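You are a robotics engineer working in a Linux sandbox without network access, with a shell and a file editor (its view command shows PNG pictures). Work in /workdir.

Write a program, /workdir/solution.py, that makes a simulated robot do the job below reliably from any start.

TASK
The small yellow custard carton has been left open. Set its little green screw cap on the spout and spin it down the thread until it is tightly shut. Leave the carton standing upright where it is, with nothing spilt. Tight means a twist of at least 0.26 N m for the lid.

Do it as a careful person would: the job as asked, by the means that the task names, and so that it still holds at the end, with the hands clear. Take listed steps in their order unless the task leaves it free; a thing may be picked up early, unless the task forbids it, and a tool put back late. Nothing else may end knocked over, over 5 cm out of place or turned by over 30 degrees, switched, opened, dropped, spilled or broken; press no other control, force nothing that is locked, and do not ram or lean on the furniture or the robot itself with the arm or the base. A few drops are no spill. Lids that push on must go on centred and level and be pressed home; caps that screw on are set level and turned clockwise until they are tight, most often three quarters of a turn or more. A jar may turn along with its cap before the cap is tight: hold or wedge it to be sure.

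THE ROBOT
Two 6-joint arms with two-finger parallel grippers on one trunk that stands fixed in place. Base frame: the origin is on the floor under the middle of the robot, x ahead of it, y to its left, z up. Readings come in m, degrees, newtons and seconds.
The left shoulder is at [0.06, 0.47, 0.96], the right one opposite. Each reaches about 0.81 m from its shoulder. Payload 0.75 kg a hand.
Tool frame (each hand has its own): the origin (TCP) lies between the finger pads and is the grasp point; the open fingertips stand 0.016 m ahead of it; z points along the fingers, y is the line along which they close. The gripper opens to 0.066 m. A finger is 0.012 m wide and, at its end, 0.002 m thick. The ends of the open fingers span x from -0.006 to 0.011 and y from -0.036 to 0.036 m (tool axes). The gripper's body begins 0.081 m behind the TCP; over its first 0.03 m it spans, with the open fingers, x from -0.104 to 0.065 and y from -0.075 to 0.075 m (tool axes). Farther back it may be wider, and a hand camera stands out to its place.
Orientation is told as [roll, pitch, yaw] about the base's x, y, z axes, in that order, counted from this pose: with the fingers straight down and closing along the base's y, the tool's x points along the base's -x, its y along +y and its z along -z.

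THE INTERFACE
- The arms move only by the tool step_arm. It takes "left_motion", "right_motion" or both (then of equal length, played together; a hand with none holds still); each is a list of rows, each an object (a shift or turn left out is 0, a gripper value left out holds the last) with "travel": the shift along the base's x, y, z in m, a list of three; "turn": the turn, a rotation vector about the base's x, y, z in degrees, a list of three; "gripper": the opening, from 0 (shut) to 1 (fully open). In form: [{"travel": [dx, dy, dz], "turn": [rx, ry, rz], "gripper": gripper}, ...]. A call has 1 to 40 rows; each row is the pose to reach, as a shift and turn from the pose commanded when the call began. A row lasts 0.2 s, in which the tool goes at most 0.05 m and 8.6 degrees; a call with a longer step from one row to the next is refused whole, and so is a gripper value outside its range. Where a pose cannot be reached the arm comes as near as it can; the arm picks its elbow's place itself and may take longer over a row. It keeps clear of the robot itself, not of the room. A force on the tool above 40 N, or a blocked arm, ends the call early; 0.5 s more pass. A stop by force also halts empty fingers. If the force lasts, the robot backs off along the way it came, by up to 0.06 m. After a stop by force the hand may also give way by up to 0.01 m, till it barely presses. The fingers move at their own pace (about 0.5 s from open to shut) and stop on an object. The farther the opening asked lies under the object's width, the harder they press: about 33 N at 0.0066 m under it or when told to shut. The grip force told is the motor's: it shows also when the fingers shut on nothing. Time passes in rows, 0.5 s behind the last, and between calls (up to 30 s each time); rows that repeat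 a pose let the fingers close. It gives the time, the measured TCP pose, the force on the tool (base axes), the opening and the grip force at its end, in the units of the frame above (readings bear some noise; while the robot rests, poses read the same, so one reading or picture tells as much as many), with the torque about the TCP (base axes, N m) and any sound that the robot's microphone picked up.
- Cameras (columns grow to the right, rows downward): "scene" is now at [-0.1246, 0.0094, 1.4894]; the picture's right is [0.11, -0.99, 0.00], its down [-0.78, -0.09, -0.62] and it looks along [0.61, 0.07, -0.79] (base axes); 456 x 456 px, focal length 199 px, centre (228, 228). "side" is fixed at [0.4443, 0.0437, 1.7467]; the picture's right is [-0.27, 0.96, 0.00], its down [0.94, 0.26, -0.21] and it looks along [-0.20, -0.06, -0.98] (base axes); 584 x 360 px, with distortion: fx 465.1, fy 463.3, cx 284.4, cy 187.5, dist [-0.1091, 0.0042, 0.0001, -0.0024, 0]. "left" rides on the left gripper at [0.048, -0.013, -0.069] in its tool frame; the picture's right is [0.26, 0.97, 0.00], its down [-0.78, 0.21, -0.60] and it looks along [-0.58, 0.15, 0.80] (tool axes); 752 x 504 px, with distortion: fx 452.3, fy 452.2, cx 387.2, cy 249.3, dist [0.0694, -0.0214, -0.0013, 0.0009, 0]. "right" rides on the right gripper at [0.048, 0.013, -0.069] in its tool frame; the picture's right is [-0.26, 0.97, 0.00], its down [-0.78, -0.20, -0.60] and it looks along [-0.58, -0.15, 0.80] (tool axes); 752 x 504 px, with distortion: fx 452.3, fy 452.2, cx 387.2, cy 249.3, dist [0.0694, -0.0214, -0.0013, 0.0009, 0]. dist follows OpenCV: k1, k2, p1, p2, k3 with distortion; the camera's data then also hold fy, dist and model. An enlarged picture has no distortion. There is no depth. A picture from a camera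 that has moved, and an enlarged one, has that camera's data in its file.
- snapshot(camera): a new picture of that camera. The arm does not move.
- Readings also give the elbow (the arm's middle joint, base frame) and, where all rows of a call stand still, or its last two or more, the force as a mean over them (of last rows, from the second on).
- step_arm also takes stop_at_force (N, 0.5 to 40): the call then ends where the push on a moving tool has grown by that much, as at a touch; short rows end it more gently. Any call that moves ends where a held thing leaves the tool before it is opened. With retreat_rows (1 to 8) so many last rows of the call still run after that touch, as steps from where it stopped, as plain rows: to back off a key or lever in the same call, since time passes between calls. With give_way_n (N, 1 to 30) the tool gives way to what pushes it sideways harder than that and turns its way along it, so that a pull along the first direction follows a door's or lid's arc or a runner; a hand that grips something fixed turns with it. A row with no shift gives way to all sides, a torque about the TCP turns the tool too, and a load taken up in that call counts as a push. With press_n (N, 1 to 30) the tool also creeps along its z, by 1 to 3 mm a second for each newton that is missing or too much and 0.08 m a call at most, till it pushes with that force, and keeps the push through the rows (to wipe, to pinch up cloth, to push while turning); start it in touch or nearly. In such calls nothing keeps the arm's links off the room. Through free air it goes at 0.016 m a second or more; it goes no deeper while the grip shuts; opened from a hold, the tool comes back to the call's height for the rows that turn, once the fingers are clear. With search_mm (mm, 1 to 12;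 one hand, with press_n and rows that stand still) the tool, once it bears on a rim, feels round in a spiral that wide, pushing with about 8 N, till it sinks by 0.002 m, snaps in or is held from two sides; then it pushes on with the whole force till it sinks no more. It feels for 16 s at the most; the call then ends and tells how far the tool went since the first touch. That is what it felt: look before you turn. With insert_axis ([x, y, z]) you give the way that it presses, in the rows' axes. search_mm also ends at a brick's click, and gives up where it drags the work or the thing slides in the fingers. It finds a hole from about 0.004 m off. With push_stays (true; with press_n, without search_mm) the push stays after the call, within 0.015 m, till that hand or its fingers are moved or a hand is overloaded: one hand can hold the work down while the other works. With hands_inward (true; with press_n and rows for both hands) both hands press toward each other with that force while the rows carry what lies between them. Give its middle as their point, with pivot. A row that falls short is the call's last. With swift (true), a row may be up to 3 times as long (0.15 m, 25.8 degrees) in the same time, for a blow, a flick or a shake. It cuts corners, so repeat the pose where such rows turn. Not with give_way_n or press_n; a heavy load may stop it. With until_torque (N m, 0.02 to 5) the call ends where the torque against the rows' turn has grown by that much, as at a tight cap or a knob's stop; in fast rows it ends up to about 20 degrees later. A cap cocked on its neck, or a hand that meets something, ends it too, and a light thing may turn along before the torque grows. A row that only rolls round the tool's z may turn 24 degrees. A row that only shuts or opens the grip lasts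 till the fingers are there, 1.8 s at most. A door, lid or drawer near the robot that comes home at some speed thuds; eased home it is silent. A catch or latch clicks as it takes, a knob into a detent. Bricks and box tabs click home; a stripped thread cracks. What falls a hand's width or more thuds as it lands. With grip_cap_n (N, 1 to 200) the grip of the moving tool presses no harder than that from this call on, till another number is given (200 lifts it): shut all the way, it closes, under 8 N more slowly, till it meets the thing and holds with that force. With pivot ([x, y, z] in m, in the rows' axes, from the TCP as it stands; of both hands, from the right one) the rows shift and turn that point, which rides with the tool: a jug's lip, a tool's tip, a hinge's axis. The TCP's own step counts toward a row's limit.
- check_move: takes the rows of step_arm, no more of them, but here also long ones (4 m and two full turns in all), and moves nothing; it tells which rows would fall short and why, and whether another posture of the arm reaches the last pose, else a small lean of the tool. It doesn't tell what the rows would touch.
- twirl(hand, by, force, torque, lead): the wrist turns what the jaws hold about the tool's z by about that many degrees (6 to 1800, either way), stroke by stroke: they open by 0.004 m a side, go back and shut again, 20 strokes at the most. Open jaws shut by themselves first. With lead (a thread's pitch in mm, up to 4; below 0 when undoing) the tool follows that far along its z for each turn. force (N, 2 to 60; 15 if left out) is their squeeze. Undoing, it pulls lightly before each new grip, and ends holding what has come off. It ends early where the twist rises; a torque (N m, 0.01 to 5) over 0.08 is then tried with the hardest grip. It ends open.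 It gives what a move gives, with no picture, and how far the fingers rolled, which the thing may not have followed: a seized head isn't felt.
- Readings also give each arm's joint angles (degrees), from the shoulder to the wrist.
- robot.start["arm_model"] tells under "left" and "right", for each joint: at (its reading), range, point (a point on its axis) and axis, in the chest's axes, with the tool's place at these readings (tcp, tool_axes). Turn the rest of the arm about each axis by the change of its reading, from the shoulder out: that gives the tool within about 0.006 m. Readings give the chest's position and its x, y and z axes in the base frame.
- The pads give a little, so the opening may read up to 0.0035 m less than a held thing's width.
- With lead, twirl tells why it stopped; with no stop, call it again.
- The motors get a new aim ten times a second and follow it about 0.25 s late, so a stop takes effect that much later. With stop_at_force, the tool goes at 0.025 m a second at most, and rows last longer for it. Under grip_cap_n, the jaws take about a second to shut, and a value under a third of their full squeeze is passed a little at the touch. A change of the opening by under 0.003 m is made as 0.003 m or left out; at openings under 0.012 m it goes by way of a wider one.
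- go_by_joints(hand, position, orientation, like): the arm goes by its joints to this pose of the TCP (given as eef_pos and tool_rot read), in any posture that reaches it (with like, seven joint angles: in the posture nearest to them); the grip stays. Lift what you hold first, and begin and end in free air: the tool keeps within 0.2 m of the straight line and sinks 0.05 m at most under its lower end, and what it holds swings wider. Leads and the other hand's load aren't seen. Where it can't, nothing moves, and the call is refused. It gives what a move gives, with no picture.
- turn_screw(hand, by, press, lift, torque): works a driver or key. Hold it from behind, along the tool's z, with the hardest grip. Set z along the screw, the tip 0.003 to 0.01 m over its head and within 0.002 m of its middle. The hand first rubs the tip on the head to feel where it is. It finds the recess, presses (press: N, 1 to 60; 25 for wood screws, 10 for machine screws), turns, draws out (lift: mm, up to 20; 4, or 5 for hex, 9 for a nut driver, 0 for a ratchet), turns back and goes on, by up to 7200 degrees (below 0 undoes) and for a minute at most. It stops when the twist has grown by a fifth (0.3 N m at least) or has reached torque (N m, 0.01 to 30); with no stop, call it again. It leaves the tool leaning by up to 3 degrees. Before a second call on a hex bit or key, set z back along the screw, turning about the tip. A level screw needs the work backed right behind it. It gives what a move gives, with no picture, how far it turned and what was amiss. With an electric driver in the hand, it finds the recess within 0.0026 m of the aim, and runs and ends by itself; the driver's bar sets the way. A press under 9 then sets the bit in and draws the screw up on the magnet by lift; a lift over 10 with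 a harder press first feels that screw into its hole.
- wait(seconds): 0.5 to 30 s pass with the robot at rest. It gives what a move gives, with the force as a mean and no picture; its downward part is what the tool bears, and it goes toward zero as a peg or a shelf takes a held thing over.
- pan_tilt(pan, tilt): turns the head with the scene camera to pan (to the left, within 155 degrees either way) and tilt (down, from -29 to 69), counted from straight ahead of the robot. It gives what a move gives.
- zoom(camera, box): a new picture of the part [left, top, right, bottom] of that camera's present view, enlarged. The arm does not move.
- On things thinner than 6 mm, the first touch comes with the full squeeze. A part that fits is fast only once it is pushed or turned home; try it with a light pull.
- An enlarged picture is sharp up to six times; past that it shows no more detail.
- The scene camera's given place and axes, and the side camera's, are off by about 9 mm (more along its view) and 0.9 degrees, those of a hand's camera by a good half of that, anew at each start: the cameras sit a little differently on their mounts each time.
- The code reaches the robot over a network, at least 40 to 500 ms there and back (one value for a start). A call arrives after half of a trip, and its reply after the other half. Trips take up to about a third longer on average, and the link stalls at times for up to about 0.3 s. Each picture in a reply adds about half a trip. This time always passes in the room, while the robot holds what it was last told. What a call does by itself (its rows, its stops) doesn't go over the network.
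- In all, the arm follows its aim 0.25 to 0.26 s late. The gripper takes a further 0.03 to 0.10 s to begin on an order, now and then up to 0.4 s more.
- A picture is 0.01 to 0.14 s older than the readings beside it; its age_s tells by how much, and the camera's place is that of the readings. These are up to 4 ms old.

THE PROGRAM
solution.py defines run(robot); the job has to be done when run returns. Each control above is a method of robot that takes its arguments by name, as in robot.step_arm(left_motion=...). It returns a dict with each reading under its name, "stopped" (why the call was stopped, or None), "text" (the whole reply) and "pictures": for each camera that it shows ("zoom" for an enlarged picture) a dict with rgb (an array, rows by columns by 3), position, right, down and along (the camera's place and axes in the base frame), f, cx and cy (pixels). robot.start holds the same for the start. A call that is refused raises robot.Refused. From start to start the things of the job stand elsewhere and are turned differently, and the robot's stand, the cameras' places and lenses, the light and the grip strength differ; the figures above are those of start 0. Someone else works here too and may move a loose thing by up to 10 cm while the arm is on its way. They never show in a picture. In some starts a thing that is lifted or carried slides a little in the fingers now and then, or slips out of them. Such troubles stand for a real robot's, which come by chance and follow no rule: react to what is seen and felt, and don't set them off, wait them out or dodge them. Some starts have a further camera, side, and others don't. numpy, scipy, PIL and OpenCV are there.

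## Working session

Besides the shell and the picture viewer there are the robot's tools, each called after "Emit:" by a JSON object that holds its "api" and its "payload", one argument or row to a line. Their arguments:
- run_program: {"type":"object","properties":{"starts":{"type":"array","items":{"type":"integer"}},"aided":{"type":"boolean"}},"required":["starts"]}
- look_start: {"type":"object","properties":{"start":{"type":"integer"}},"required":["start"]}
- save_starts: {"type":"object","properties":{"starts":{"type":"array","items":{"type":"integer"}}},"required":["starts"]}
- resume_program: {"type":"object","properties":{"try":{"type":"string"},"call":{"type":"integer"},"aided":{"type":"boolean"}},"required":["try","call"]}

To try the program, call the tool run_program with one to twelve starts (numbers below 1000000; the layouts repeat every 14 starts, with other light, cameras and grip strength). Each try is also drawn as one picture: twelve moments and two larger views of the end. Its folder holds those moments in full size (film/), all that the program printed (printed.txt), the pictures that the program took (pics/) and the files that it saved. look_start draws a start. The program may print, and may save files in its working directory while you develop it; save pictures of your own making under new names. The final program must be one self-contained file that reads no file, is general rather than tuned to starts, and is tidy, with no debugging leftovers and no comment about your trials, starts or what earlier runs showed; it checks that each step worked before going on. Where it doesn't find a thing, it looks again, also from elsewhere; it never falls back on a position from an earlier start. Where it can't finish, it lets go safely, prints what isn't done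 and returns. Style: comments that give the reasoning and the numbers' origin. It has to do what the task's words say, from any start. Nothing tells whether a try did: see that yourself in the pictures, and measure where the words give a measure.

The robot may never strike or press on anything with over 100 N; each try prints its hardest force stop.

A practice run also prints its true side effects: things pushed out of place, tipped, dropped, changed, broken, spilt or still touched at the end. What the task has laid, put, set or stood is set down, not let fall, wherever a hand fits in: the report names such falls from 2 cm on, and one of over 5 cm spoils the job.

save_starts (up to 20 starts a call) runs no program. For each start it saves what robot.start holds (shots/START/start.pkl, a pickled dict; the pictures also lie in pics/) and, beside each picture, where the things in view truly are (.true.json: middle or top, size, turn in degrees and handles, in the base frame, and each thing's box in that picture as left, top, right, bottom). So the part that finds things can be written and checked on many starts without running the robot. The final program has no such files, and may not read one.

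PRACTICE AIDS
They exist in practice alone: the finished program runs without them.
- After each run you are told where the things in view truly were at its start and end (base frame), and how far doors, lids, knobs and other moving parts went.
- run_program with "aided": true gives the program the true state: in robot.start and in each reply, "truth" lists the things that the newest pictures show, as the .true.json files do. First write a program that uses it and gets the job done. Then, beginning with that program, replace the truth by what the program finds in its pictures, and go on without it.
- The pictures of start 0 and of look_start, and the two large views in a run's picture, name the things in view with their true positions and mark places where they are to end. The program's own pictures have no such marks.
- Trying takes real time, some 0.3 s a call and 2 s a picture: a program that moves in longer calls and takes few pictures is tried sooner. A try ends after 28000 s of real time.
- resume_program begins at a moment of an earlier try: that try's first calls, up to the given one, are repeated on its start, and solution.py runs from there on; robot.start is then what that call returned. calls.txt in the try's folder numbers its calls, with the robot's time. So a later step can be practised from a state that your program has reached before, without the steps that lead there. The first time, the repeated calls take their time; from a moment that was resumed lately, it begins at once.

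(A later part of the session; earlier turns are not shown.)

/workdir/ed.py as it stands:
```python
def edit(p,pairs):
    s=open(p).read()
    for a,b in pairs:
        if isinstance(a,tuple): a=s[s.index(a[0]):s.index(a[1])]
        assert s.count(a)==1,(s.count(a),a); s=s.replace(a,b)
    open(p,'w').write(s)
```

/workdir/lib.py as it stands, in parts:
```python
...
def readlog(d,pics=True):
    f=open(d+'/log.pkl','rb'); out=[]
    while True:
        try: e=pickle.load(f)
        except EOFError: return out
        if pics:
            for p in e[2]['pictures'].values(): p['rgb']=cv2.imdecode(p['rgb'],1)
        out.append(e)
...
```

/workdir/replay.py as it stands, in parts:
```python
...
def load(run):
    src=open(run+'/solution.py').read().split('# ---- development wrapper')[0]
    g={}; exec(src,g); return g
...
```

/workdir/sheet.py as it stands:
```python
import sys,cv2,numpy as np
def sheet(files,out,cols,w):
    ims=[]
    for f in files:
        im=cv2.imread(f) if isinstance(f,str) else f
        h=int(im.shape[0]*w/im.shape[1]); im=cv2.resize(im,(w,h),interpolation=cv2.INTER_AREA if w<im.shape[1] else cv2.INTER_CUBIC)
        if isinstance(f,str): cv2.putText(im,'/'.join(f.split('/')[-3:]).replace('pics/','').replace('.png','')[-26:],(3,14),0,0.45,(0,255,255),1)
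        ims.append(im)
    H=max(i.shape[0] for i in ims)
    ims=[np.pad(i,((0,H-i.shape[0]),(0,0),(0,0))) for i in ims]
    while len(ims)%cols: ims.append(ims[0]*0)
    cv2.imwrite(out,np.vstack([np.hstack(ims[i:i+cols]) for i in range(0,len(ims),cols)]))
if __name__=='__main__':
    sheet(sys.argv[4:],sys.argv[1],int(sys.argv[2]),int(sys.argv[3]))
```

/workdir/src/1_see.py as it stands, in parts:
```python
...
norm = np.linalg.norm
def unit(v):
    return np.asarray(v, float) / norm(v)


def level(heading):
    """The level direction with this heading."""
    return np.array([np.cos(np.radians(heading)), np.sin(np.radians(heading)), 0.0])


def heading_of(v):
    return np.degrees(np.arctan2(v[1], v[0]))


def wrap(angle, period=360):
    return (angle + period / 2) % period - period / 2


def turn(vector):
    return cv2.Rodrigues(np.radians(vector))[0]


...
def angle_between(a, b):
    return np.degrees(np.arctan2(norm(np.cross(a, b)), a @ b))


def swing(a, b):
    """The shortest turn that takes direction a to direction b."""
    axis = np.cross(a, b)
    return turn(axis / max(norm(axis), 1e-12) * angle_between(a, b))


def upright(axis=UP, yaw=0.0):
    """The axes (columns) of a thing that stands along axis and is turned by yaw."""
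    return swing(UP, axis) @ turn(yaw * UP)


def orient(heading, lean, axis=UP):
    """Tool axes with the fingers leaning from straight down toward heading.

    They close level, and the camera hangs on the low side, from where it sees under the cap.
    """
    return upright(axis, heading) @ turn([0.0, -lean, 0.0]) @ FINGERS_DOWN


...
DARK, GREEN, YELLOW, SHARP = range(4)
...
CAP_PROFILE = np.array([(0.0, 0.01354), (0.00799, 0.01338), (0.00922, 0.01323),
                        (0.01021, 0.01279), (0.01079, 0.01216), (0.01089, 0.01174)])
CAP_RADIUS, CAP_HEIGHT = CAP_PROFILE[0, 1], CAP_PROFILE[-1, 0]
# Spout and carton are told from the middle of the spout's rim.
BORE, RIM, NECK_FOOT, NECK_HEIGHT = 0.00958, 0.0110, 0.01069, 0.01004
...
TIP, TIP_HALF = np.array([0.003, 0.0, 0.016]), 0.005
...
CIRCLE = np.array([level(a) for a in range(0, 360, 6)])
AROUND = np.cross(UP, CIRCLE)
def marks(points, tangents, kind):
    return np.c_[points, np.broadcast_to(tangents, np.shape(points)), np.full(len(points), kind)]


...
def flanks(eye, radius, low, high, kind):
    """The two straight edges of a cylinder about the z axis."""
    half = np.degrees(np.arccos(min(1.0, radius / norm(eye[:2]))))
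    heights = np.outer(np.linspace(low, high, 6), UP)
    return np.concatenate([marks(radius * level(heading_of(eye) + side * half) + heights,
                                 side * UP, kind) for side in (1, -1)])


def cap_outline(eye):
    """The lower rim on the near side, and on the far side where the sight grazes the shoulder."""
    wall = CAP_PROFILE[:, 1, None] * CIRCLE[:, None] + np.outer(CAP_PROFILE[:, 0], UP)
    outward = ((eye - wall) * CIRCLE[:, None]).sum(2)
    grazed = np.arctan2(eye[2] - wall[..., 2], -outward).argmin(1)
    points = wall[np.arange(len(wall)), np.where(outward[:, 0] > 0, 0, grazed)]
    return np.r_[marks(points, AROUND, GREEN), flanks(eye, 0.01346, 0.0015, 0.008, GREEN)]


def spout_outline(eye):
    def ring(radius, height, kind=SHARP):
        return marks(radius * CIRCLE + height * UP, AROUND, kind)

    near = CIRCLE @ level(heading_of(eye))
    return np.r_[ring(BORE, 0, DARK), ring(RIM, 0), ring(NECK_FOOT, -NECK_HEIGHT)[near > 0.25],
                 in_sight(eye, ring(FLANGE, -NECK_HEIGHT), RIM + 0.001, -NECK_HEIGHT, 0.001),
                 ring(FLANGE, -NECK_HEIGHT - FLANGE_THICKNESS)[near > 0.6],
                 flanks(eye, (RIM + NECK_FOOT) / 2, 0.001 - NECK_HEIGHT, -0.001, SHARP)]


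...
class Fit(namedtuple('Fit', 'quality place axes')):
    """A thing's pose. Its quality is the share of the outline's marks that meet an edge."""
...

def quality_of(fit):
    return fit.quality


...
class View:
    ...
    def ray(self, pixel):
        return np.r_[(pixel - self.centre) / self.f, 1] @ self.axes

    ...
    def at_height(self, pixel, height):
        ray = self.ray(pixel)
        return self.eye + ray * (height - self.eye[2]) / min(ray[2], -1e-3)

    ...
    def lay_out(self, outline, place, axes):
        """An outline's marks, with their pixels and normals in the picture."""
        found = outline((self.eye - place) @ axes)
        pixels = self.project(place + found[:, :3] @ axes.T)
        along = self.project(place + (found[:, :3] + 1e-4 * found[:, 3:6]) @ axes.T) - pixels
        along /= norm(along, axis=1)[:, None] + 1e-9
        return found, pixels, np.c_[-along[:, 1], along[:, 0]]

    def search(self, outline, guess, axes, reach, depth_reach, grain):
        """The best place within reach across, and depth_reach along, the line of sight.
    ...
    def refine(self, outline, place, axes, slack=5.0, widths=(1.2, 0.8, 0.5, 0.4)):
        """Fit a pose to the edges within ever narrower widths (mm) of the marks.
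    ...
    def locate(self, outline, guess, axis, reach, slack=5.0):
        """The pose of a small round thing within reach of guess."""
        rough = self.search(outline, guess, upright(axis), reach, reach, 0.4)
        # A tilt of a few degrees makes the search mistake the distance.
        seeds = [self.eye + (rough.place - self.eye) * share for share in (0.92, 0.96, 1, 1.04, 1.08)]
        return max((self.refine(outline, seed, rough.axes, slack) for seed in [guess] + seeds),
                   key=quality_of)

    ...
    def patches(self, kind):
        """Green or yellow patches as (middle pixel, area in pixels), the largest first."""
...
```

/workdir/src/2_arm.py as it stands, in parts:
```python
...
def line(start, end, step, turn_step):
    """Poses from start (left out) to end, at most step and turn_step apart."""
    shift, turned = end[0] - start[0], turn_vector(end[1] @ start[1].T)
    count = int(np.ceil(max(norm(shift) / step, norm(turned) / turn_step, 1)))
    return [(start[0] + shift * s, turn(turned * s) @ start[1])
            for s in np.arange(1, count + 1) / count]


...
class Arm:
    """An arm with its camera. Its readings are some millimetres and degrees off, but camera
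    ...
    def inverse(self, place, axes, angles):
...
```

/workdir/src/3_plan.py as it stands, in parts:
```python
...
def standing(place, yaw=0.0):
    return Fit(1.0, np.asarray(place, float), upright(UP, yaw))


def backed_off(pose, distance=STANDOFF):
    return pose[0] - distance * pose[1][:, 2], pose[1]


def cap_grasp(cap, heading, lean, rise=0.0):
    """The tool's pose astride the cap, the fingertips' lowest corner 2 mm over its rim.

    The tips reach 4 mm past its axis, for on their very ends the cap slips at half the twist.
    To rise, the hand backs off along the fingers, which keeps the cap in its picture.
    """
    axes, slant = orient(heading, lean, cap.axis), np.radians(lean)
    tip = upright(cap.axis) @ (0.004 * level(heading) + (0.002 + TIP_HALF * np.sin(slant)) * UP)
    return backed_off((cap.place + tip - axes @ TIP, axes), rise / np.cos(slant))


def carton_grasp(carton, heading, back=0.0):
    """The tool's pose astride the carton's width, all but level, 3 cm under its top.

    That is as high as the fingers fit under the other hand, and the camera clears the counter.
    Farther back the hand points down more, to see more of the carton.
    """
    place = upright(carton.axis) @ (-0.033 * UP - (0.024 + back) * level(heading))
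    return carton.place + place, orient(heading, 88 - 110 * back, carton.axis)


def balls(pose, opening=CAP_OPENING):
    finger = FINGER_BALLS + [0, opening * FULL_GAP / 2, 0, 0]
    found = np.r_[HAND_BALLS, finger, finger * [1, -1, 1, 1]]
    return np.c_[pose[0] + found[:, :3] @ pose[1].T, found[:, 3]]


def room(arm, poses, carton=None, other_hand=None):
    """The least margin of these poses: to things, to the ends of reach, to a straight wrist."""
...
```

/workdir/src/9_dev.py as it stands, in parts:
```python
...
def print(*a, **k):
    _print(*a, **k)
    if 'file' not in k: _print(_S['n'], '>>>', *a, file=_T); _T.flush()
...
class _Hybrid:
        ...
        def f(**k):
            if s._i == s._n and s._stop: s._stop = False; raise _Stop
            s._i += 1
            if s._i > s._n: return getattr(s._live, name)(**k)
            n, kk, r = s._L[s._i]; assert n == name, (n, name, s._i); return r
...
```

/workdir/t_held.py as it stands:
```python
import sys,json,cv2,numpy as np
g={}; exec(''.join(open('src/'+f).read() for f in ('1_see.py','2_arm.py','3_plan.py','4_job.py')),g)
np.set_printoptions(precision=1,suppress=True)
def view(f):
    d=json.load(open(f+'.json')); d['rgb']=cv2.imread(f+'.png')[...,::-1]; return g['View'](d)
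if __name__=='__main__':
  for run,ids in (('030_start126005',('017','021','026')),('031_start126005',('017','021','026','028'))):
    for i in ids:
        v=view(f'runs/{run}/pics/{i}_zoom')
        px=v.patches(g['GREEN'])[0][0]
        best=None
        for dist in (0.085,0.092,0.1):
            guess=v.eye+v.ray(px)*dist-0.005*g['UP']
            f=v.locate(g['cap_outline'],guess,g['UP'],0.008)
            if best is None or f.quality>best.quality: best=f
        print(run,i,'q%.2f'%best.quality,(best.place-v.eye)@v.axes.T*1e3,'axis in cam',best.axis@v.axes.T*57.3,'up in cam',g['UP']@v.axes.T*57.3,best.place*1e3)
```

```bash
cd /workdir; p=runs/030_start126005/pics; python3 - <<'EOF'
import cv2,sheet,pickle,numpy as np
p='runs/030_start126005/pics/'
a=cv2.imread(p+'109_zoom.png')[130:370,190:550]; b=cv2.imread(p+'101_zoom.png')[60:260,240:540]
c=cv2.imread(p+'089_scene.png')[170:330,100:340]; d=cv2.imread(p+'086_scene.png')[170:330,100:340]
sheet.sheet([a,b,c,d],'v/a.png',2,640)
import lib
s=lib.readlog('runs/031_start126005',False)[0][2]
print(s['arm_model']['left']['range'],s['arm_model']['right']['range'])
EOF
```

```text
[[-175.0, 175.0], [-104.0, 70.0], [0.0, 0.0], [2.0, 178.0], [-175.0, 175.0], [-105.0, 126.0], [-175.0, 175.0]] [[-175.0, 175.0], [-104.0, 70.0], [0.0, 0.0], [2.0, 178.0], [-175.0, 175.0], [-105.0, 126.0], [-175.0, 175.0]]
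```

View /workdir/v/a.png

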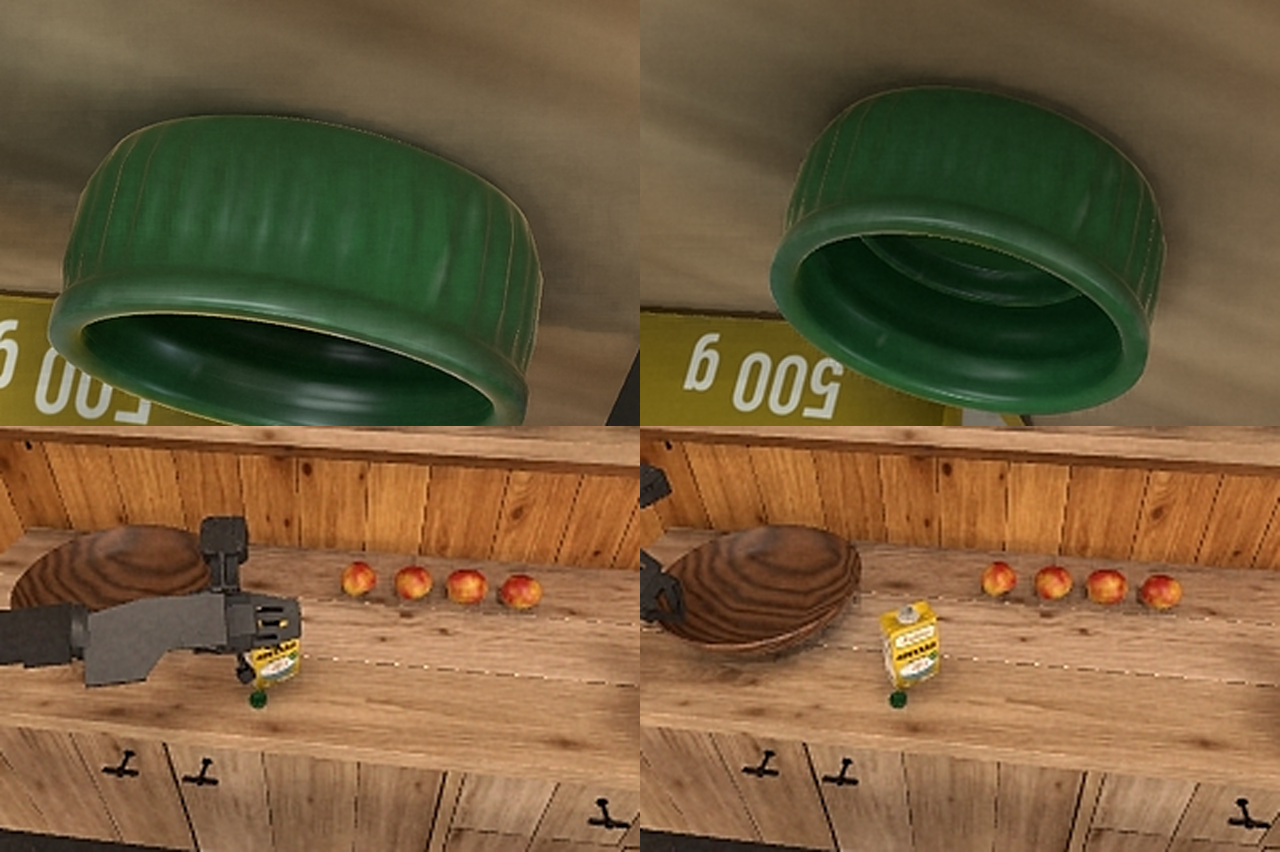

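```bash
cd /workdir; cat > /tmp/t1.py <<'EOF'
import sys; sys.path.insert(0,'/workdir')
from t_held import *
for i in ('089','094','099','010'):
    v=view(f'runs/030_start126005/pics/{i}_scene')
    print(i,[(px.round(),int(a),round(min(np.linalg.norm((v.at_height(px,h)-[0.440,0.169,0])[:2]) for h in np.linspace(0.89,1.023,8)),3)) for px,a in v.patches(g['YELLOW'])[:5]])
EOF
python3 /tmp/t1.py; cat t_moved.py | head -40; ls data shots | head -40 | tr '\n' ' '
```

```text
089 [(array([196., 270.]), 23, np.float64(0.039)), (array([197., 258.]), 6, np.float64(0.02))]
094 [(array([196., 270.]), 18, np.float64(0.04)), (array([208., 253.]), 15, np.float64(0.025)), (array([198., 257.]), 11, np.float64(0.016))]
099 [(array([208., 254.]), 9, np.float64(0.025)), (array([198., 258.]), 9, np.float64(0.018)), (array([196., 272.]), 7, np.float64(0.052))]
010 [(array([194., 244.]), 30, np.float64(0.025)), (array([209., 253.]), 12, np.float64(0.029)), (array([198., 257.]), 6, np.float64(0.016))]
import sys,glob,lib,numpy as np
for d in sorted(glob.glob('runs/%s_*'%sys.argv[1])):
    L=lib.readlog(d,False); last={}; out=[]
    for i,(n,k,r) in enumerate(L):
        for nm in('lid','custard carton'):
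            t=lib.thing(r,nm)
            if t:
                c=np.array(t['centre'])
                if nm in last and np.linalg.norm(c-last[nm])>0.012 and (nm!='lid' or max(c[2],last[nm][2])<0.9): out.append((i,nm,np.round((c-last[nm])*1e3)))
                last[nm]=c
    print(d,out)
data: 019_start2.pkl 020_start1.pkl 020_start10.pkl 020_start8.pkl 020_start9.pkl 024_start14.pkl 024_start9.pkl 025_start15.pkl 025_start16.pkl 025_start17.pkl 025_start18.pkl 025_start19.pkl 025_start20.pkl 025_start21.pkl 025_start23.pkl 025_start24.pkl 025_start25.pkl 025_start26.pkl 025_start27.pkl 026_start21.pkl 026_start27.pkl 026_start29.pkl 026_start30.pkl 026_start33.pkl 026_start36.pkl 026_start37.pkl 026_start38.pkl 026_start40.pkl 026_start41.pkl 027_start1042.pkl 027_start170048.pkl 027_start2043.pkl 027_start3044.pkl 027_start38.pkl 027_start380049.pkl 027_start4045.pkl 027_start55046.pkl 027_start60047.pkl 027_start990050.pkl 
```

```bash
cd /workdir; cp -r src src_v030; cat > /tmp/ed1.py <<'EOF'
import sys; sys.path.insert(0,'/workdir')
from ed import edit
edit('/workdir/src/1_see.py', [
(("def cap_outline(eye):", "def spout_outline(eye):"), '''def cap_outline(eye):
    """Where the sight grazes the cap all round, and the edge of its dark mouth if that shows."""
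    end = np.sign(eye[2] - CAP_HEIGHT / 2)
    wall = CAP_PROFILE[:, 1, None] * CIRCLE[:, None] + np.outer(CAP_PROFILE[:, 0], UP)
    outward = ((eye - wall) * CIRCLE[:, None]).sum(2)
    grazed = np.arctan2(end * (eye[2] - wall[..., 2]), -outward).argmin(1)
    mouth = (CIRCLE @ level(heading_of(eye)) > 0) & (unit(eye)[2] < -0.15)
    return np.r_[marks(wall[np.arange(len(wall)), grazed], end * AROUND, GREEN),
                 flanks(eye, 0.01346, 0.0015, 0.008, GREEN), marks(MOUTH * CIRCLE, -AROUND, DARK)[mouth]]


'''),
("CAP_RADIUS, CAP_HEIGHT = CAP_PROFILE[0, 1], CAP_PROFILE[-1, 0]\n", "CAP_RADIUS, CAP_HEIGHT, MOUTH = CAP_PROFILE[0, 1], CAP_PROFILE[-1, 0], 0.0115\n"),
])
EOF
cat ed.py; python3 /tmp/ed1.py; grep -n -A14 "^def cap_outline" src/1_see.py
cat > /tmp/t2.py <<'EOF'
import sys; sys.path.insert(0,'/workdir')
from t_held import *
import sheet
UP=g['UP']; L=[]
for i in ('101','103','109','125','130'):
    v=view(f'runs/030_start126005/pics/{i}_zoom')
    px=v.patches(g['GREEN'])[0][0]
    for M in (0.0105,0.011,0.0113,0.0116,0.012):
        g['MOUTH']=M
        best=max((v.locate(g['cap_outline'],v.eye+v.ray(px)*d+0.005*UP,g['unit']([0.001,0,-1]),0.01) for d in (0.095,0.11,0.135)),key=g['quality_of'])
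        up=max((v.locate(g['cap_outline'],v.eye+v.ray(px)*d-0.005*UP,UP,0.01) for d in (0.095,0.11,0.135)),key=g['quality_of']) if M==0.011 else None
        print(i,M,'q%.2f'%best.quality,best.place*1e3,best.axis*57.3,'upright q%.2f'%up.quality if up else '')
        if M==0.0113 and i in('101','109'):
            im=v.rgb[...,::-1].astype(np.uint8); found,p,nr=v.lay_out(g['cap_outline'],best.place,best.axes)
            x,y=(px-[150,110]).astype(int); im=cv2.resize(im[y:y+220,x:x+300],None,fx=2.3,fy=2.3,interpolation=cv2.INTER_CUBIC)
            for u in p: cv2.circle(im,tuple(np.round((u-[x,y]+0.5)*2.3-0.5).astype(int).tolist()),1,(0,0,255),-1)
            L.append(im)
sheet.sheet(L,'v/a.png',2,690)
EOF
python3 /tmp/t2.py
```

```text
def edit(p,pairs):
    s=open(p).read()
    for a,b in pairs:
        if isinstance(a,tuple): a=s[s.index(a[0]):s.index(a[1])]
        assert s.count(a)==1,(s.count(a),a); s=s.replace(a,b)
    open(p,'w').write(s)
134:def cap_outline(eye):
135-    """Where the sight grazes the cap all round, and the edge of its dark mouth if that shows."""
136-    end = np.sign(eye[2] - CAP_HEIGHT / 2)
137-    wall = CAP_PROFILE[:, 1, None] * CIRCLE[:, None] + np.outer(CAP_PROFILE[:, 0], UP)
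138-    outward = ((eye - wall) * CIRCLE[:, None]).sum(2)
139-    grazed = np.arctan2(end * (eye[2] - wall[..., 2]), -outward).argmin(1)
140-    mouth = (CIRCLE @ level(heading_of(eye)) > 0) & (unit(eye)[2] < -0.15)
141-    return np.r_[marks(wall[np.arange(len(wall)), grazed], end * AROUND, GREEN),
142-                 flanks(eye, 0.01346, 0.0015, 0.008, GREEN), marks(MOUTH * CIRCLE, -AROUND, DARK)[mouth]]
143-
144-
145-def spout_outline(eye):
146-    def ring(radius, height, kind=SHARP):
147-        return marks(radius * CIRCLE + height * UP, AROUND, kind)
148-
101 0.0105 q0.54 [385.4 186.  899.8] [  1.4   2.9 -57.2] 
101 0.011 q0.61 [384.8 185.8 900.3] [  0.5   2.6 -57.2] upright q0.68
101 0.0113 q0.68 [384.4 185.7 900.5] [  0.    2.5 -57.2] 
101 0.0116 q0.84 [384.  185.6 900.8] [ -0.5   2.2 -57.3] 
101 0.012 q0.87 [388.5 186.9 898.8] [  0.2   2.5 -57.2] 
103 0.0105 q0.64 [385.9 184.8 900.8] [  0.6   2.  -57.3] 
103 0.011 q0.74 [384.5 183.9 901.1] [ -0.1   2.2 -57.3] upright q0.69
103 0.0113 q0.71 [385.2 184.2 901. ] [ -0.2   2.1 -57.3] 
103 0.0116 q0.76 [385.9 184.6 900.9] [ -0.2   2.1 -57.3] 
103 0.012 q0.89 [388.7 185.4 900.5] [ -0.1   2.1 -57.3] 
109 0.0105 q0.55 [387.3 184.7 900. ] [  0.7   2.4 -57.2] 
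109 0.011 q0.63 [386.8 184.6 900.2] [  0.3   2.2 -57.3] upright q0.71
109 0.0113 q0.66 [386.5 184.6 900.3] [ -0.    2.2 -57.3] 
109 0.0116 q0.78 [386.3 184.5 900.4] [ -0.3   2.1 -57.3] 
109 0.012 q0.82 [388.6 185.1 899.9] [ -0.1   2.1 -57.3] 
125 0.0105 q0.54 [389.1 186.1 915. ] [  1.1   2.7 -57.2] 
125 0.011 q0.59 [388.7 186.  915.1] [  0.6   2.6 -57.2] upright q0.76
125 0.0113 q0.64 [388.5 186.  915.2] [  0.4   2.5 -57.2] 
125 0.0116 q0.71 [388.3 185.9 915.3] [  0.2   2.5 -57.2] 
125 0.012 q0.86 [388.  185.8 915.4] [ -0.2   2.4 -57.2] 
130 0.0105 q0.54 [ 416.1  189.  1067.5] [ -1.9   0.  -57.3] 
130 0.011 q0.58 [ 419.1  188.6 1066.3] [ -0.4   0.  -57.3] upright q0.74
130 0.0113 q0.63 [ 414.9  190.1 1068.1] [ -2.9   0.3 -57.2] 
130 0.0116 q0.71 [ 414.7  190.2 1068.3] [ -3.    0.6 -57.2] 
130 0.012 q0.83 [ 414.4  190.4 1068.4] [ -3.3   0.9 -57.2] 
```

View /workdir/v/a.png

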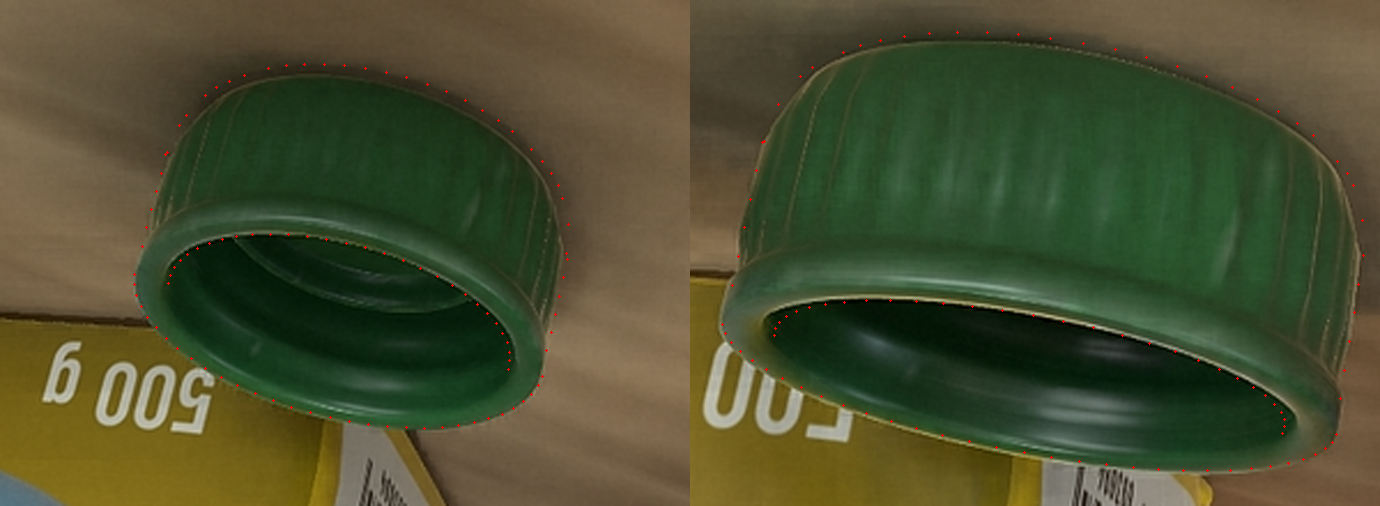

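```bash
cd /workdir; cat > /tmp/t2.py <<'EOF'
import sys; sys.path.insert(0,'/workdir')
from t_held import *
UP=g['UP']
V=[view(f'runs/030_start126005/pics/{i}_zoom') for i in ('101','103','105','109','121','125','130','134')]
base=g['cap_outline']
fits=[]
g['MOUTH']=0.012
for v in V:
    px=v.patches(g['GREEN'])[0][0]
    fits.append(max((v.locate(base,v.eye+v.ray(px)*d+0.005*UP,g['unit']([0.001,0,-1]),0.01) for d in (0.095,0.11,0.135)),key=g['quality_of']))
for M in (0.0117,0.0119,0.0121,0.0123):
  for dz in (-0.0003,0,0.0003):
    g['MOUTH']=M
    def o(eye):
        m=base(eye); m[m[:,6]==0,2]+=dz; return m
    q=[v.refine(o,f.place,f.axes).quality for v,f in zip(V,fits)]
    print(M,dz,np.round(np.array(q)*100),round(np.mean(q),3))
EOF
python3 /tmp/t2.py; cat collect.py | head -40
```

```text
0.0117 -0.0003 [47. 63. 56. 58. 57. 64. 68. 60.] 0.592
0.0117 0 [56. 73. 65. 70. 66. 73. 72. 70.] 0.682
0.0117 0.0003 [68. 85. 79. 79. 79. 79. 79. 79.] 0.785
0.0119 -0.0003 [53. 64. 66. 66. 66. 71. 68. 65.] 0.649
0.0119 0 [70. 76. 74. 74. 76. 80. 77. 77.] 0.755
0.0119 0.0003 [90. 96. 91. 88. 91. 83. 84. 85.] 0.883
0.0121 -0.0003 [71. 71. 70. 69. 70. 77. 76. 70.] 0.718
0.0121 0 [88. 90. 86. 87. 84. 84. 84. 83.] 0.858
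0.0121 0.0003 [85. 84. 82. 85. 84. 68. 70. 68.] 0.783
0.0123 -0.0003 [80. 80. 79. 81. 79. 86. 83. 80.] 0.81
0.0123 0 [80. 87. 87. 87. 86. 81. 78. 79.] 0.829
0.0123 0.0003 [74. 79. 63. 61. 63. 61. 61. 64.] 0.658
"""collect the inputs of the top-level fits from logged runs -> data/<run>.pkl"""
import sys,pickle,os,cv2,lib
from replay import *
from multiprocessing import Pool
def one(run):
    g=load('runs/'+run); F=Fake('runs/'+run); V=g['View']; out=[]; g['print']=lambda *a:None
    oi=V.__init__
    def init(self,p,shift=0.0):
        oi(self,p,shift); p=dict(p); p['rgb']=cv2.imencode('.png',p['rgb'])[1]; self.src=(p,shift)
    V.__init__=init; st={'d':0}
    def wrap(name):
        ol=getattr(V,name)
        def lc(self,*args,**kw):
            st['d']+=1; r=ol(self,*args,**kw); st['d']-=1
            if st['d']: return r
            a,b=lib.thing(F.L[F.i][2],'lid'),lib.thing(F.L[F.i][2],'custard carton'); true=None
            if name=='locate_capped' and a and b and a['centre'][2]<1.0255:
                rel=a['yaw']-b['yaw']
                st['t']=st.get('t',0)+((st.get('rel',rel)-rel+180)%360-180); st['rel']=rel; true=4.6+st['t']/90
            f=r[0] if name=='locate_capped' else None if name=='carton_yaw' else r
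            out.append(dict(run=run,call=F.i,name=name,src=self.src,hidden=cv2.imencode('.png',self.hidden)[1],args=[x.__name__ if callable(x) else x for x in args],
                q=f and f.quality,place=f and f.place,axes=f and f.axes,depth=r[1] if name=='locate_capped' else r if name=='carton_yaw' else None,true=true,carton=b,lid=a)); return r
        setattr(V,name,lc)
    for n in('locate','locate_capped','locate_carton','carton_yaw'): wrap(n)
    try: g['run'](F)
    except (IndexError,AssertionError): pass
    pickle.dump(out,open('data/%s.pkl'%run,'wb')); return len(out)
if __name__=='__main__':
    os.makedirs('data',exist_ok=True)
    with Pool(2) as p: print(p.map(one,sys.argv[1:],1))
```

```bash
cd /workdir; cat > /tmp/ed1.py <<'EOF'
import sys; sys.path.insert(0,'/workdir')
from ed import edit
edit('/workdir/src/1_see.py', [
("CAP_PROFILE[-1, 0], 0.0115\n", "CAP_PROFILE[-1, 0], 0.0121\n"),
])
EOF
python3 /tmp/ed1.py; nproc; python3 collect.py $(cd runs; ls -d 029_* 028_*) 2>&1 | tail -1; cat > t_loose.py <<'EOF'
import sys,glob,pickle,time
from t_held import *
from multiprocessing import Pool
globals().update({k:g[k] for k in ('UP','turn','level','upright','cap_outline','quality_of','CAP_HEIGHT','Fit','angle_between','standing','unit')})
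WAYS=[turn(t*level(h)) for t in (0,30,90,150,180) for h in range(0,360,30 if 0<t<180 else 360)]
def cands(v,guess,reach):
    middle=guess.place+CAP_HEIGHT/2*guess.axis
    rough=sorted((v.search(cap_outline,middle-CAP_HEIGHT/2*w[:,2],w,reach,reach,1.2) for w in WAYS),key=quality_of)[::-1]
    out=[]
    for k,r in enumerate(rough[:12]):
        f=v.refine(cap_outline,r.place,r.axes,15,(3,2,1.2))
        f=v.locate(cap_outline,f.place,f.axis,0.004)
        out.append((f,k))
    return out
def mouth(v,f): return unit((v.eye-f.place)@f.axes)[2]<-0.15
def one(e):
    p,shift=e['src']; p=dict(p); p['rgb']=cv2.imdecode(p['rgb'],1); v=g['View'](p,shift); v.hidden=cv2.imdecode(e['hidden'],0)
    t=time.time(); guess=standing(e['args'][1]); c=cands(v,guess,0.035)
    same=[(f.quality,k) for f,k in c if angle_between(f.axis,e['axes'][:,2])<12]
    oth=[(f.quality,k,angle_between(f.axis,UP)) for f,k in c if angle_between(f.axis,e['axes'][:,2])>=12 and not mouth(v,f)]
    mo=[(f.quality,k,angle_between(f.axis,UP)) for f,k in c if mouth(v,f)]
    fm=lambda L: '%.2f #%d'%max(L)[:2]+(' t%d'%max(L)[2] if len(L[0])>2 else '') if L else '-'
    return '%s %d old %.2f same %s other %s mouth %s  %.0fs'%(e['run'],e['call'],e['q'],fm(same),fm(oth),fm(mo),time.time()-t)
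if __name__=='__main__':
    E=[e for f in sorted(glob.glob('data/02[679]*.pkl')) for e in pickle.load(open(f,'rb')) if e['name']=='locate' and e['args'][0]=='cap_outline' and e['args'][3]>0.03]
    with Pool(2) as p:
        for s in p.imap(one,E): print(s,flush=True)
EOF
timeout 560 python3 t_loose.py
```

```text
2
[1, 111, 92, 71, 96, 79, 71, 1, 97, 121, 65, 86, 66, 95, 81, 105, 109, 83, 72, 110]
026_start21 10 old 0.92 same 0.92 #11 other 0.89 #3 t103 mouth -  4s
026_start27 10 old 0.92 same 0.94 #11 other 0.88 #5 t119 mouth -  3s
026_start29 10 old 0.85 same 0.86 #10 other 0.82 #3 t119 mouth 0.46 #11 t175  4s
026_start30 10 old 0.94 same 0.96 #11 other 0.36 #4 t111 mouth -  4s
026_start33 10 old 0.94 same 0.96 #11 other 0.88 #3 t115 mouth -  4s
026_start36 10 old 0.93 same 0.93 #11 other 0.89 #1 t116 mouth -  4s
026_start37 10 old 0.96 same 0.97 #10 other 0.86 #1 t121 mouth 0.35 #11 t152  4s
026_start38 10 old 0.91 same 0.91 #0 other 0.35 #7 t73 mouth 0.39 #3 t177  3s
026_start40 10 old 0.92 same 0.92 #10 other 0.81 #7 t113 mouth 0.41 #5 t178  3s
026_start40 51 old 0.68 same 0.85 #9 other 0.77 #3 t99 mouth -  4s
026_start41 10 old 0.94 same 0.94 #9 other 0.88 #2 t114 mouth 0.35 #11 t103  4s
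027_start1042 10 old 0.89 same 0.89 #11 other 0.87 #4 t103 mouth -  3s
027_start1042 191 old 0.61 same 0.89 #6 other 0.32 #7 t105 mouth 0.29 #9 t147  4s
027_start170048 10 old 0.91 same 0.93 #10 other 0.86 #5 t105 mouth 0.51 #4 t178  3s
027_start2043 10 old 0.90 same 0.92 #10 other 0.78 #9 t112 mouth 0.52 #8 t175  3s
027_start2043 61 old 0.94 same 0.94 #4 other 0.82 #9 t112 mouth 0.51 #1 t178  3s
027_start2043 88 old 0.92 same 0.92 #9 other 0.82 #7 t112 mouth 0.50 #5 t177  4s
027_start2043 115 old 0.92 same 0.92 #11 other 0.78 #6 t113 mouth 0.61 #3 t175  3s
027_start2043 142 old 0.91 same 0.93 #7 other 0.55 #10 t85 mouth 0.53 #0 t178  4s
027_start3044 10 old 0.94 same 0.94 #11 other 0.88 #5 t102 mouth -  3s
027_start38 10 old 0.94 same 0.94 #1 other 0.33 #10 t50 mouth 0.43 #5 t174  3s
027_start380049 10 old 0.93 same 0.93 #10 other 0.88 #6 t121 mouth -  3s
027_start4045 10 old 0.96 same 0.96 #10 other 0.88 #8 t119 mouth -  3s
027_start55046 10 old 0.92 same 0.92 #11 other 0.82 #1 t108 mouth -  4s
027_start55046 40 old 0.89 same 0.90 #10 other 0.86 #4 t115 mouth 0.28 #11 t146  4s
027_start60047 10 old 0.93 same 0.93 #9 other 0.85 #7 t127 mouth 0.46 #11 t178  3s
027_start990050 10 old 0.86 same 0.86 #11 other 0.83 #7 t101 mouth 0.61 #0 t176  4s
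027_start990050 42 old 0.92 same 0.92 #11 other 0.86 #3 t106 mouth 0.39 #9 t141  4s
029_start7000 10 old 0.96 same 0.96 #9 other 0.86 #3 t120 mouth 0.35 #11 t161  3s
029_start7015 10 old 0.94 same 0.94 #3 other 0.82 #7 t122 mouth 0.48 #10 t178  4s
029_start7030 10 old 0.97 same 0.97 #6 other 0.88 #1 t119 mouth -  3s
029_start7045 10 old 0.94 same 0.96 #9 other 0.90 #5 t117 mouth -  4s
029_start7060 10 old 0.94 same 0.94 #11 other 0.86 #1 t115 mouth -  4s
029_start7075 10 old 0.94 same 0.94 #11 other 0.88 #6 t120 mouth -  4s
029_start7090 10 old 0.93 same 0.93 #11 other 0.83 #1 t116 mouth -  3s
029_start7105 10 old 0.93 same 0.93 #11 other 0.92 #1 t106 mouth -  3s
029_start7120 10 old 0.94 same 0.96 #10 other 0.88 #4 t113 mouth 0.42 #11 t179  3s
029_start7135 13 old 0.94 same 0.94 #10 other 0.84 #8 t113 mouth 0.43 #11 t177  3s
029_start7150 10 old 0.90 same 0.90 #11 other 0.90 #4 t100 mouth -  4s
029_start7150 35 old 0.94 same 0.94 #10 other 0.90 #1 t107 mouth 0.36 #11 t144  3s
029_start7165 10 old 0.90 same 0.92 #6 other 0.90 #2 t102 mouth -  3s
```

```bash
cd /workdir; cat > /tmp/ed1.py <<'EOF'
import sys; sys.path.insert(0,'/workdir')
from ed import edit
edit('/workdir/src/1_see.py', [
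("""    axis = np.cross(a, b)
    return turn(axis / max(norm(axis), 1e-12) * angle_between(a, b))
""", """    return turn(unit(np.cross(a, b) + [1e-12, 0, 0]) * angle_between(a, b))
"""),
])
edit('/workdir/src/3_plan.py', [
(("def cap_grasp(", "def carton_grasp("), '''def cap_grasp(cap, heading, lean, rise=0.0):
    """The tool's pose astride the cap, the fingertips' lowest corner 2 mm over its rim.

    The tips reach 4 mm past its axis, for on their very ends the cap slips at half the twist.
    To rise, the hand backs off along the fingers, which keeps the cap in its picture.
    With 180 added to the lean, the fingers come from the cap's open end.
    """
    if lean > 90:
        cap, lean = Fit(1.0, cap.place + CAP_HEIGHT * cap.axis, upright(-cap.axis)), lean - 180
    axes, slant = orient(heading, lean, cap.axis), np.radians(lean)
    tip = 0.004 * np.sign(lean) * level(heading) + (0.002 + TIP_HALF * abs(np.sin(slant))) * UP
    place = cap.place + upright(cap.axis) @ tip - axes @ TIP
    return backed_off((place, axes), rise / np.cos(slant))


'''),
])
EOF
python3 /tmp/ed1.py; cat > t_ho.py <<'EOF'
from t_held import *
import lib
globals().update(g)
class R: start=lib.readlog('runs/031_start126005',False)[0][2]
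L,Rr=Arm(R,'left'),Arm(R,'right')
def path(arm,a,b):
    q=arm.inverse(*a,arm.angles); Q=[q]; low=9
    for p in line(a,b,0.025,5):
        q=arm.inverse(*p,q); Q.append(q); h=balls(p); low=min(low,(h[:,2]-h[:,3]).min())
    Q=np.degrees(Q); return 'end %s minbend %.0f maxroll %.0f/%.0f maxstep %.0f low %.3f room %.3f'%(Q[-1].round(),np.abs(Q[:,4]).min(),np.abs(Q[:,3]).max(),np.abs(Q[:,5]).max(),np.abs(np.diff(Q,axis=0)).max(),low,room(arm,[b]))
for P in ([0.42,0,1.12],):
 for nu in (-45,-55,-125,-135,-145):
  for s in (45,-45):
    cap=Fit(1,np.array(P),upright(level(nu)))
    A=cap_grasp(cap,nu+180+s,220); B=cap_grasp(cap,nu+s,40)
    if abs(A[1][0,2])>0.6: continue
    a,b=balls(A,0.4),balls(B); apart=(norm(a[:,None,:3]-b[:,:3],axis=2)-a[:,3:]-b[:,3]).min()
    print(nu,s,'zA',A[1][:,2]*10,'zB',B[1][:,2]*10,'yA.yB %.2f apart %.3f'%(A[1][:,1]@B[1][:,1],apart))
    print('   A',path(L,(np.array([0.4,0.15,1.078]),orient(-40,40)),A))
    print('   B',path(Rr,(np.array([0.3,-0.42,1.12]),orient(20,25)),backed_off(B)))
    print('   Bback',path(Rr,(np.array([0.38,0.0,1.078]),orient(60,40)),B))
EOF
python3 t_ho.py
```

```text
-45 45 zA [ 2.2 -8.6 -4.5] zB [-2.2  8.6 -4.5] yA.yB 0.00 apart 0.014
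   A end [  43.   13.   82.   51.   38. -188.] minbend 16 maxroll 53/188 maxstep 11 low 1.062 room 0.065
   B end [29. 28. 55. 61. 80. 51.] minbend 78 maxroll 61/51 maxstep 6 low 1.102 room 0.023
   Bback end [34. 30. 55. 60. 75. 51.] minbend 50 maxroll 60/51 maxstep 3 low 1.062 room 0.034
-55 45 zA [ 0.7 -8.9 -4.5] zB [-0.7  8.9 -4.5] yA.yB 0.00 apart 0.014
   A end [  40.   17.   76.   57.   50. -197.] minbend 16 maxroll 65/197 maxstep 13 low 1.062 room 0.066
   B end [31. 18. 70. 60. 67. 52.] minbend 67 maxroll 60/52 maxstep 6 low 1.102 room 0.050
   Bback end [36. 23. 67. 59. 62. 53.] minbend 50 maxroll 59/53 maxstep 3 low 1.062 room 0.061
-125 -45 zA [-0.7 -8.9 -4.5] zB [ 0.7  8.9 -4.5] yA.yB 0.00 apart 0.014
   A end [37. 23. 67. 59. 61. 54.] minbend 44 maxroll 59/54 maxstep 4 low 1.062 room 0.067
   B end [  35.    9.   83.   58.   55. -199.] minbend 24 maxroll 64/199 maxstep 11 low 1.099 room 0.071
   Bback end [  39.   15.   79.   57.   50. -198.] minbend 28 maxroll 58/198 maxstep 9 low 1.062 room 0.072
-135 -45 zA [-2.2 -8.6 -4.5] zB [ 2.2  8.6 -4.5] yA.yB 0.00 apart 0.014
   A end [35. 30. 56. 60. 74. 51.] minbend 44 maxroll 60/51 maxstep 4 low 1.062 room 0.042
   B end [  39.    4.   90.   52.   42. -190.] minbend 21 maxroll 54/190 maxstep 11 low 1.099 room 0.072
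   Bback end [  43.   11.   84.   52.   38. -189.] minbend 27 maxroll 52/189 maxstep 9 low 1.062 room 0.064
-145 -45 zA [-3.7 -8.1 -4.5] zB [ 3.7  8.1 -4.5] yA.yB 0.00 apart 0.014
   A end [34. 40. 38. 61. 87. 53.] minbend 44 maxroll 61/53 maxstep 4 low 1.062 room -0.014
   B end [  45.    0.   94.   39.   30. -172.] minbend 20 maxroll 39/172 maxstep 11 low 1.099 room 0.048
   Bback end [  47.    8.   88.   38.   27. -171.] minbend 24 maxroll 38/171 maxstep 9 low 1.061 room 0.042
```

```bash
cd /workdir; cat > t_ho2.py <<'EOF'
exec(open('t_ho.py').read().split('for P in')[0])
def ik(arm,pose):
    # analytic-ish: walk from a normal pose
    a=(np.array([0.38,0.2*arm.side,1.1]),orient(-40*arm.side,35)); q=arm.inverse(*a,arm.angles); mb=99
    for p in line(a,pose,0.06,20): q=arm.inverse(*p,q); mb=min(mb,np.degrees(q[4]))
    return np.degrees(q),mb
out=[]; P=np.array([0.42,0,1.12])
for nu in range(-180,1,15):
  for el in (-30,-15,0,15,30,45):
    n=level(nu)*np.cos(np.radians(el))+UP*np.sin(np.radians(el)); cap=Fit(1,P,upright(n))
    As=[];Bs=[]
    for h in range(0,360,15):
        for arm,lean,lst in((L,220,As),(Rr,40,Bs)):
            p=cap_grasp(cap,h,lean)
            if p[1][2,2]>0.1 or abs(wrap(heading_of(p[1][:,2])+54*arm.side))>90 and p[1][2,2]>-0.9 or room(arm,[p])<0.03: continue
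            q,mb=ik(arm,p)
            if mb>20 and q[4]<110 and abs(q[3])<95 and abs(q[5])<165: lst.append((h,p,q))
    for ha,A,qa in As:
        for hb,B,qb in Bs:
            d=abs(A[1][:,1]@B[1][:,1])
            if d<0.3: out.append((round(max(abs(qa[5]),abs(qb[5]))),nu,el,ha,hb,round(d,2),qa.round(),qb.round(),A[1][:,2]*10,B[1][:,2]*10))
out.sort(key=lambda o:o[0])
for o in out[:14]: print(*o)
EOF
python3 t_ho2.py
```

```text
88 -105 -30 0 240 0.0 [50. 11. 81. 14. 30. 63.] [37. 15. 92. 94. 47. 88.] [ 4.5 -7.2 -5.3] [ 0.9  9.8 -1.5]
88 -105 -30 15 240 0.26 [51. 15. 70.  7. 47. 82.] [37. 15. 92. 94. 47. 88.] [ 4.1 -6.3 -6.6] [ 0.9  9.8 -1.5]
90 -75 30 120 0 0.0 [38. 16. 89. 93. 46. 90.] [49. 10. 82. 15. 31. 62.] [ 0.9 -9.8 -1.5] [ 4.5  7.2 -5.3]
90 -75 30 120 345 0.26 [38. 16. 89. 93. 46. 90.] [50. 14. 70.  8. 47. 80.] [ 0.9 -9.8 -1.5] [ 4.1  6.3 -6.6]
100 -105 -30 0 225 0.26 [50. 11. 81. 14. 30. 63.] [ 34.  21.  86.  93.  59. 100.] [ 4.5 -7.2 -5.3] [-0.7  9.9 -1. ]
100 -105 -30 15 225 0.0 [51. 15. 70.  7. 47. 82.] [ 34.  21.  86.  93.  59. 100.] [ 4.1 -6.3 -6.6] [-0.7  9.9 -1. ]
100 -105 -30 30 225 0.26 [50. 22. 55.  6. 64. 94.] [ 34.  21.  86.  93.  59. 100.] [ 3.3 -5.4 -7.8] [-0.7  9.9 -1. ]
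101 -75 30 135 0 0.26 [ 35.  22.  83.  93.  58. 101.] [49. 10. 82. 15. 31. 62.] [-0.7 -9.9 -1. ] [ 4.5  7.2 -5.3]
101 -75 30 135 330 0.26 [ 35.  22.  83.  93.  58. 101.] [49. 21. 55.  7. 65. 93.] [-0.7 -9.9 -1. ] [ 3.3  5.4 -7.8]
101 -75 30 135 345 0.0 [ 35.  22.  83.  93.  58. 101.] [50. 14. 70.  8. 47. 80.] [-0.7 -9.9 -1. ] [ 4.1  6.3 -6.6]
104 -90 30 90 345 0.26 [36. 19. 84. 88. 53. 80.] [ 56.  10.  82. -20.  32. 104.] [ 0.  -9.8 -1.7] [ 6.2  5.8 -5.3]
104 -90 30 105 345 0.0 [34. 25. 76. 85. 65. 95.] [ 56.  10.  82. -20.  32. 104.] [-1.7 -9.7 -1.5] [ 6.2  5.8 -5.3]
105 -90 -30 15 255 0.0 [ 56.  11.  81. -21.  32. 105.] [33. 24. 78. 86. 65. 93.] [ 6.2 -5.8 -5.3] [-1.7  9.7 -1.5]
105 -90 -30 15 270 0.26 [ 56.  11.  81. -21.  32. 105.] [35. 18. 87. 89. 54. 79.] [ 6.2 -5.8 -5.3] [-0.   9.8 -1.7]
```

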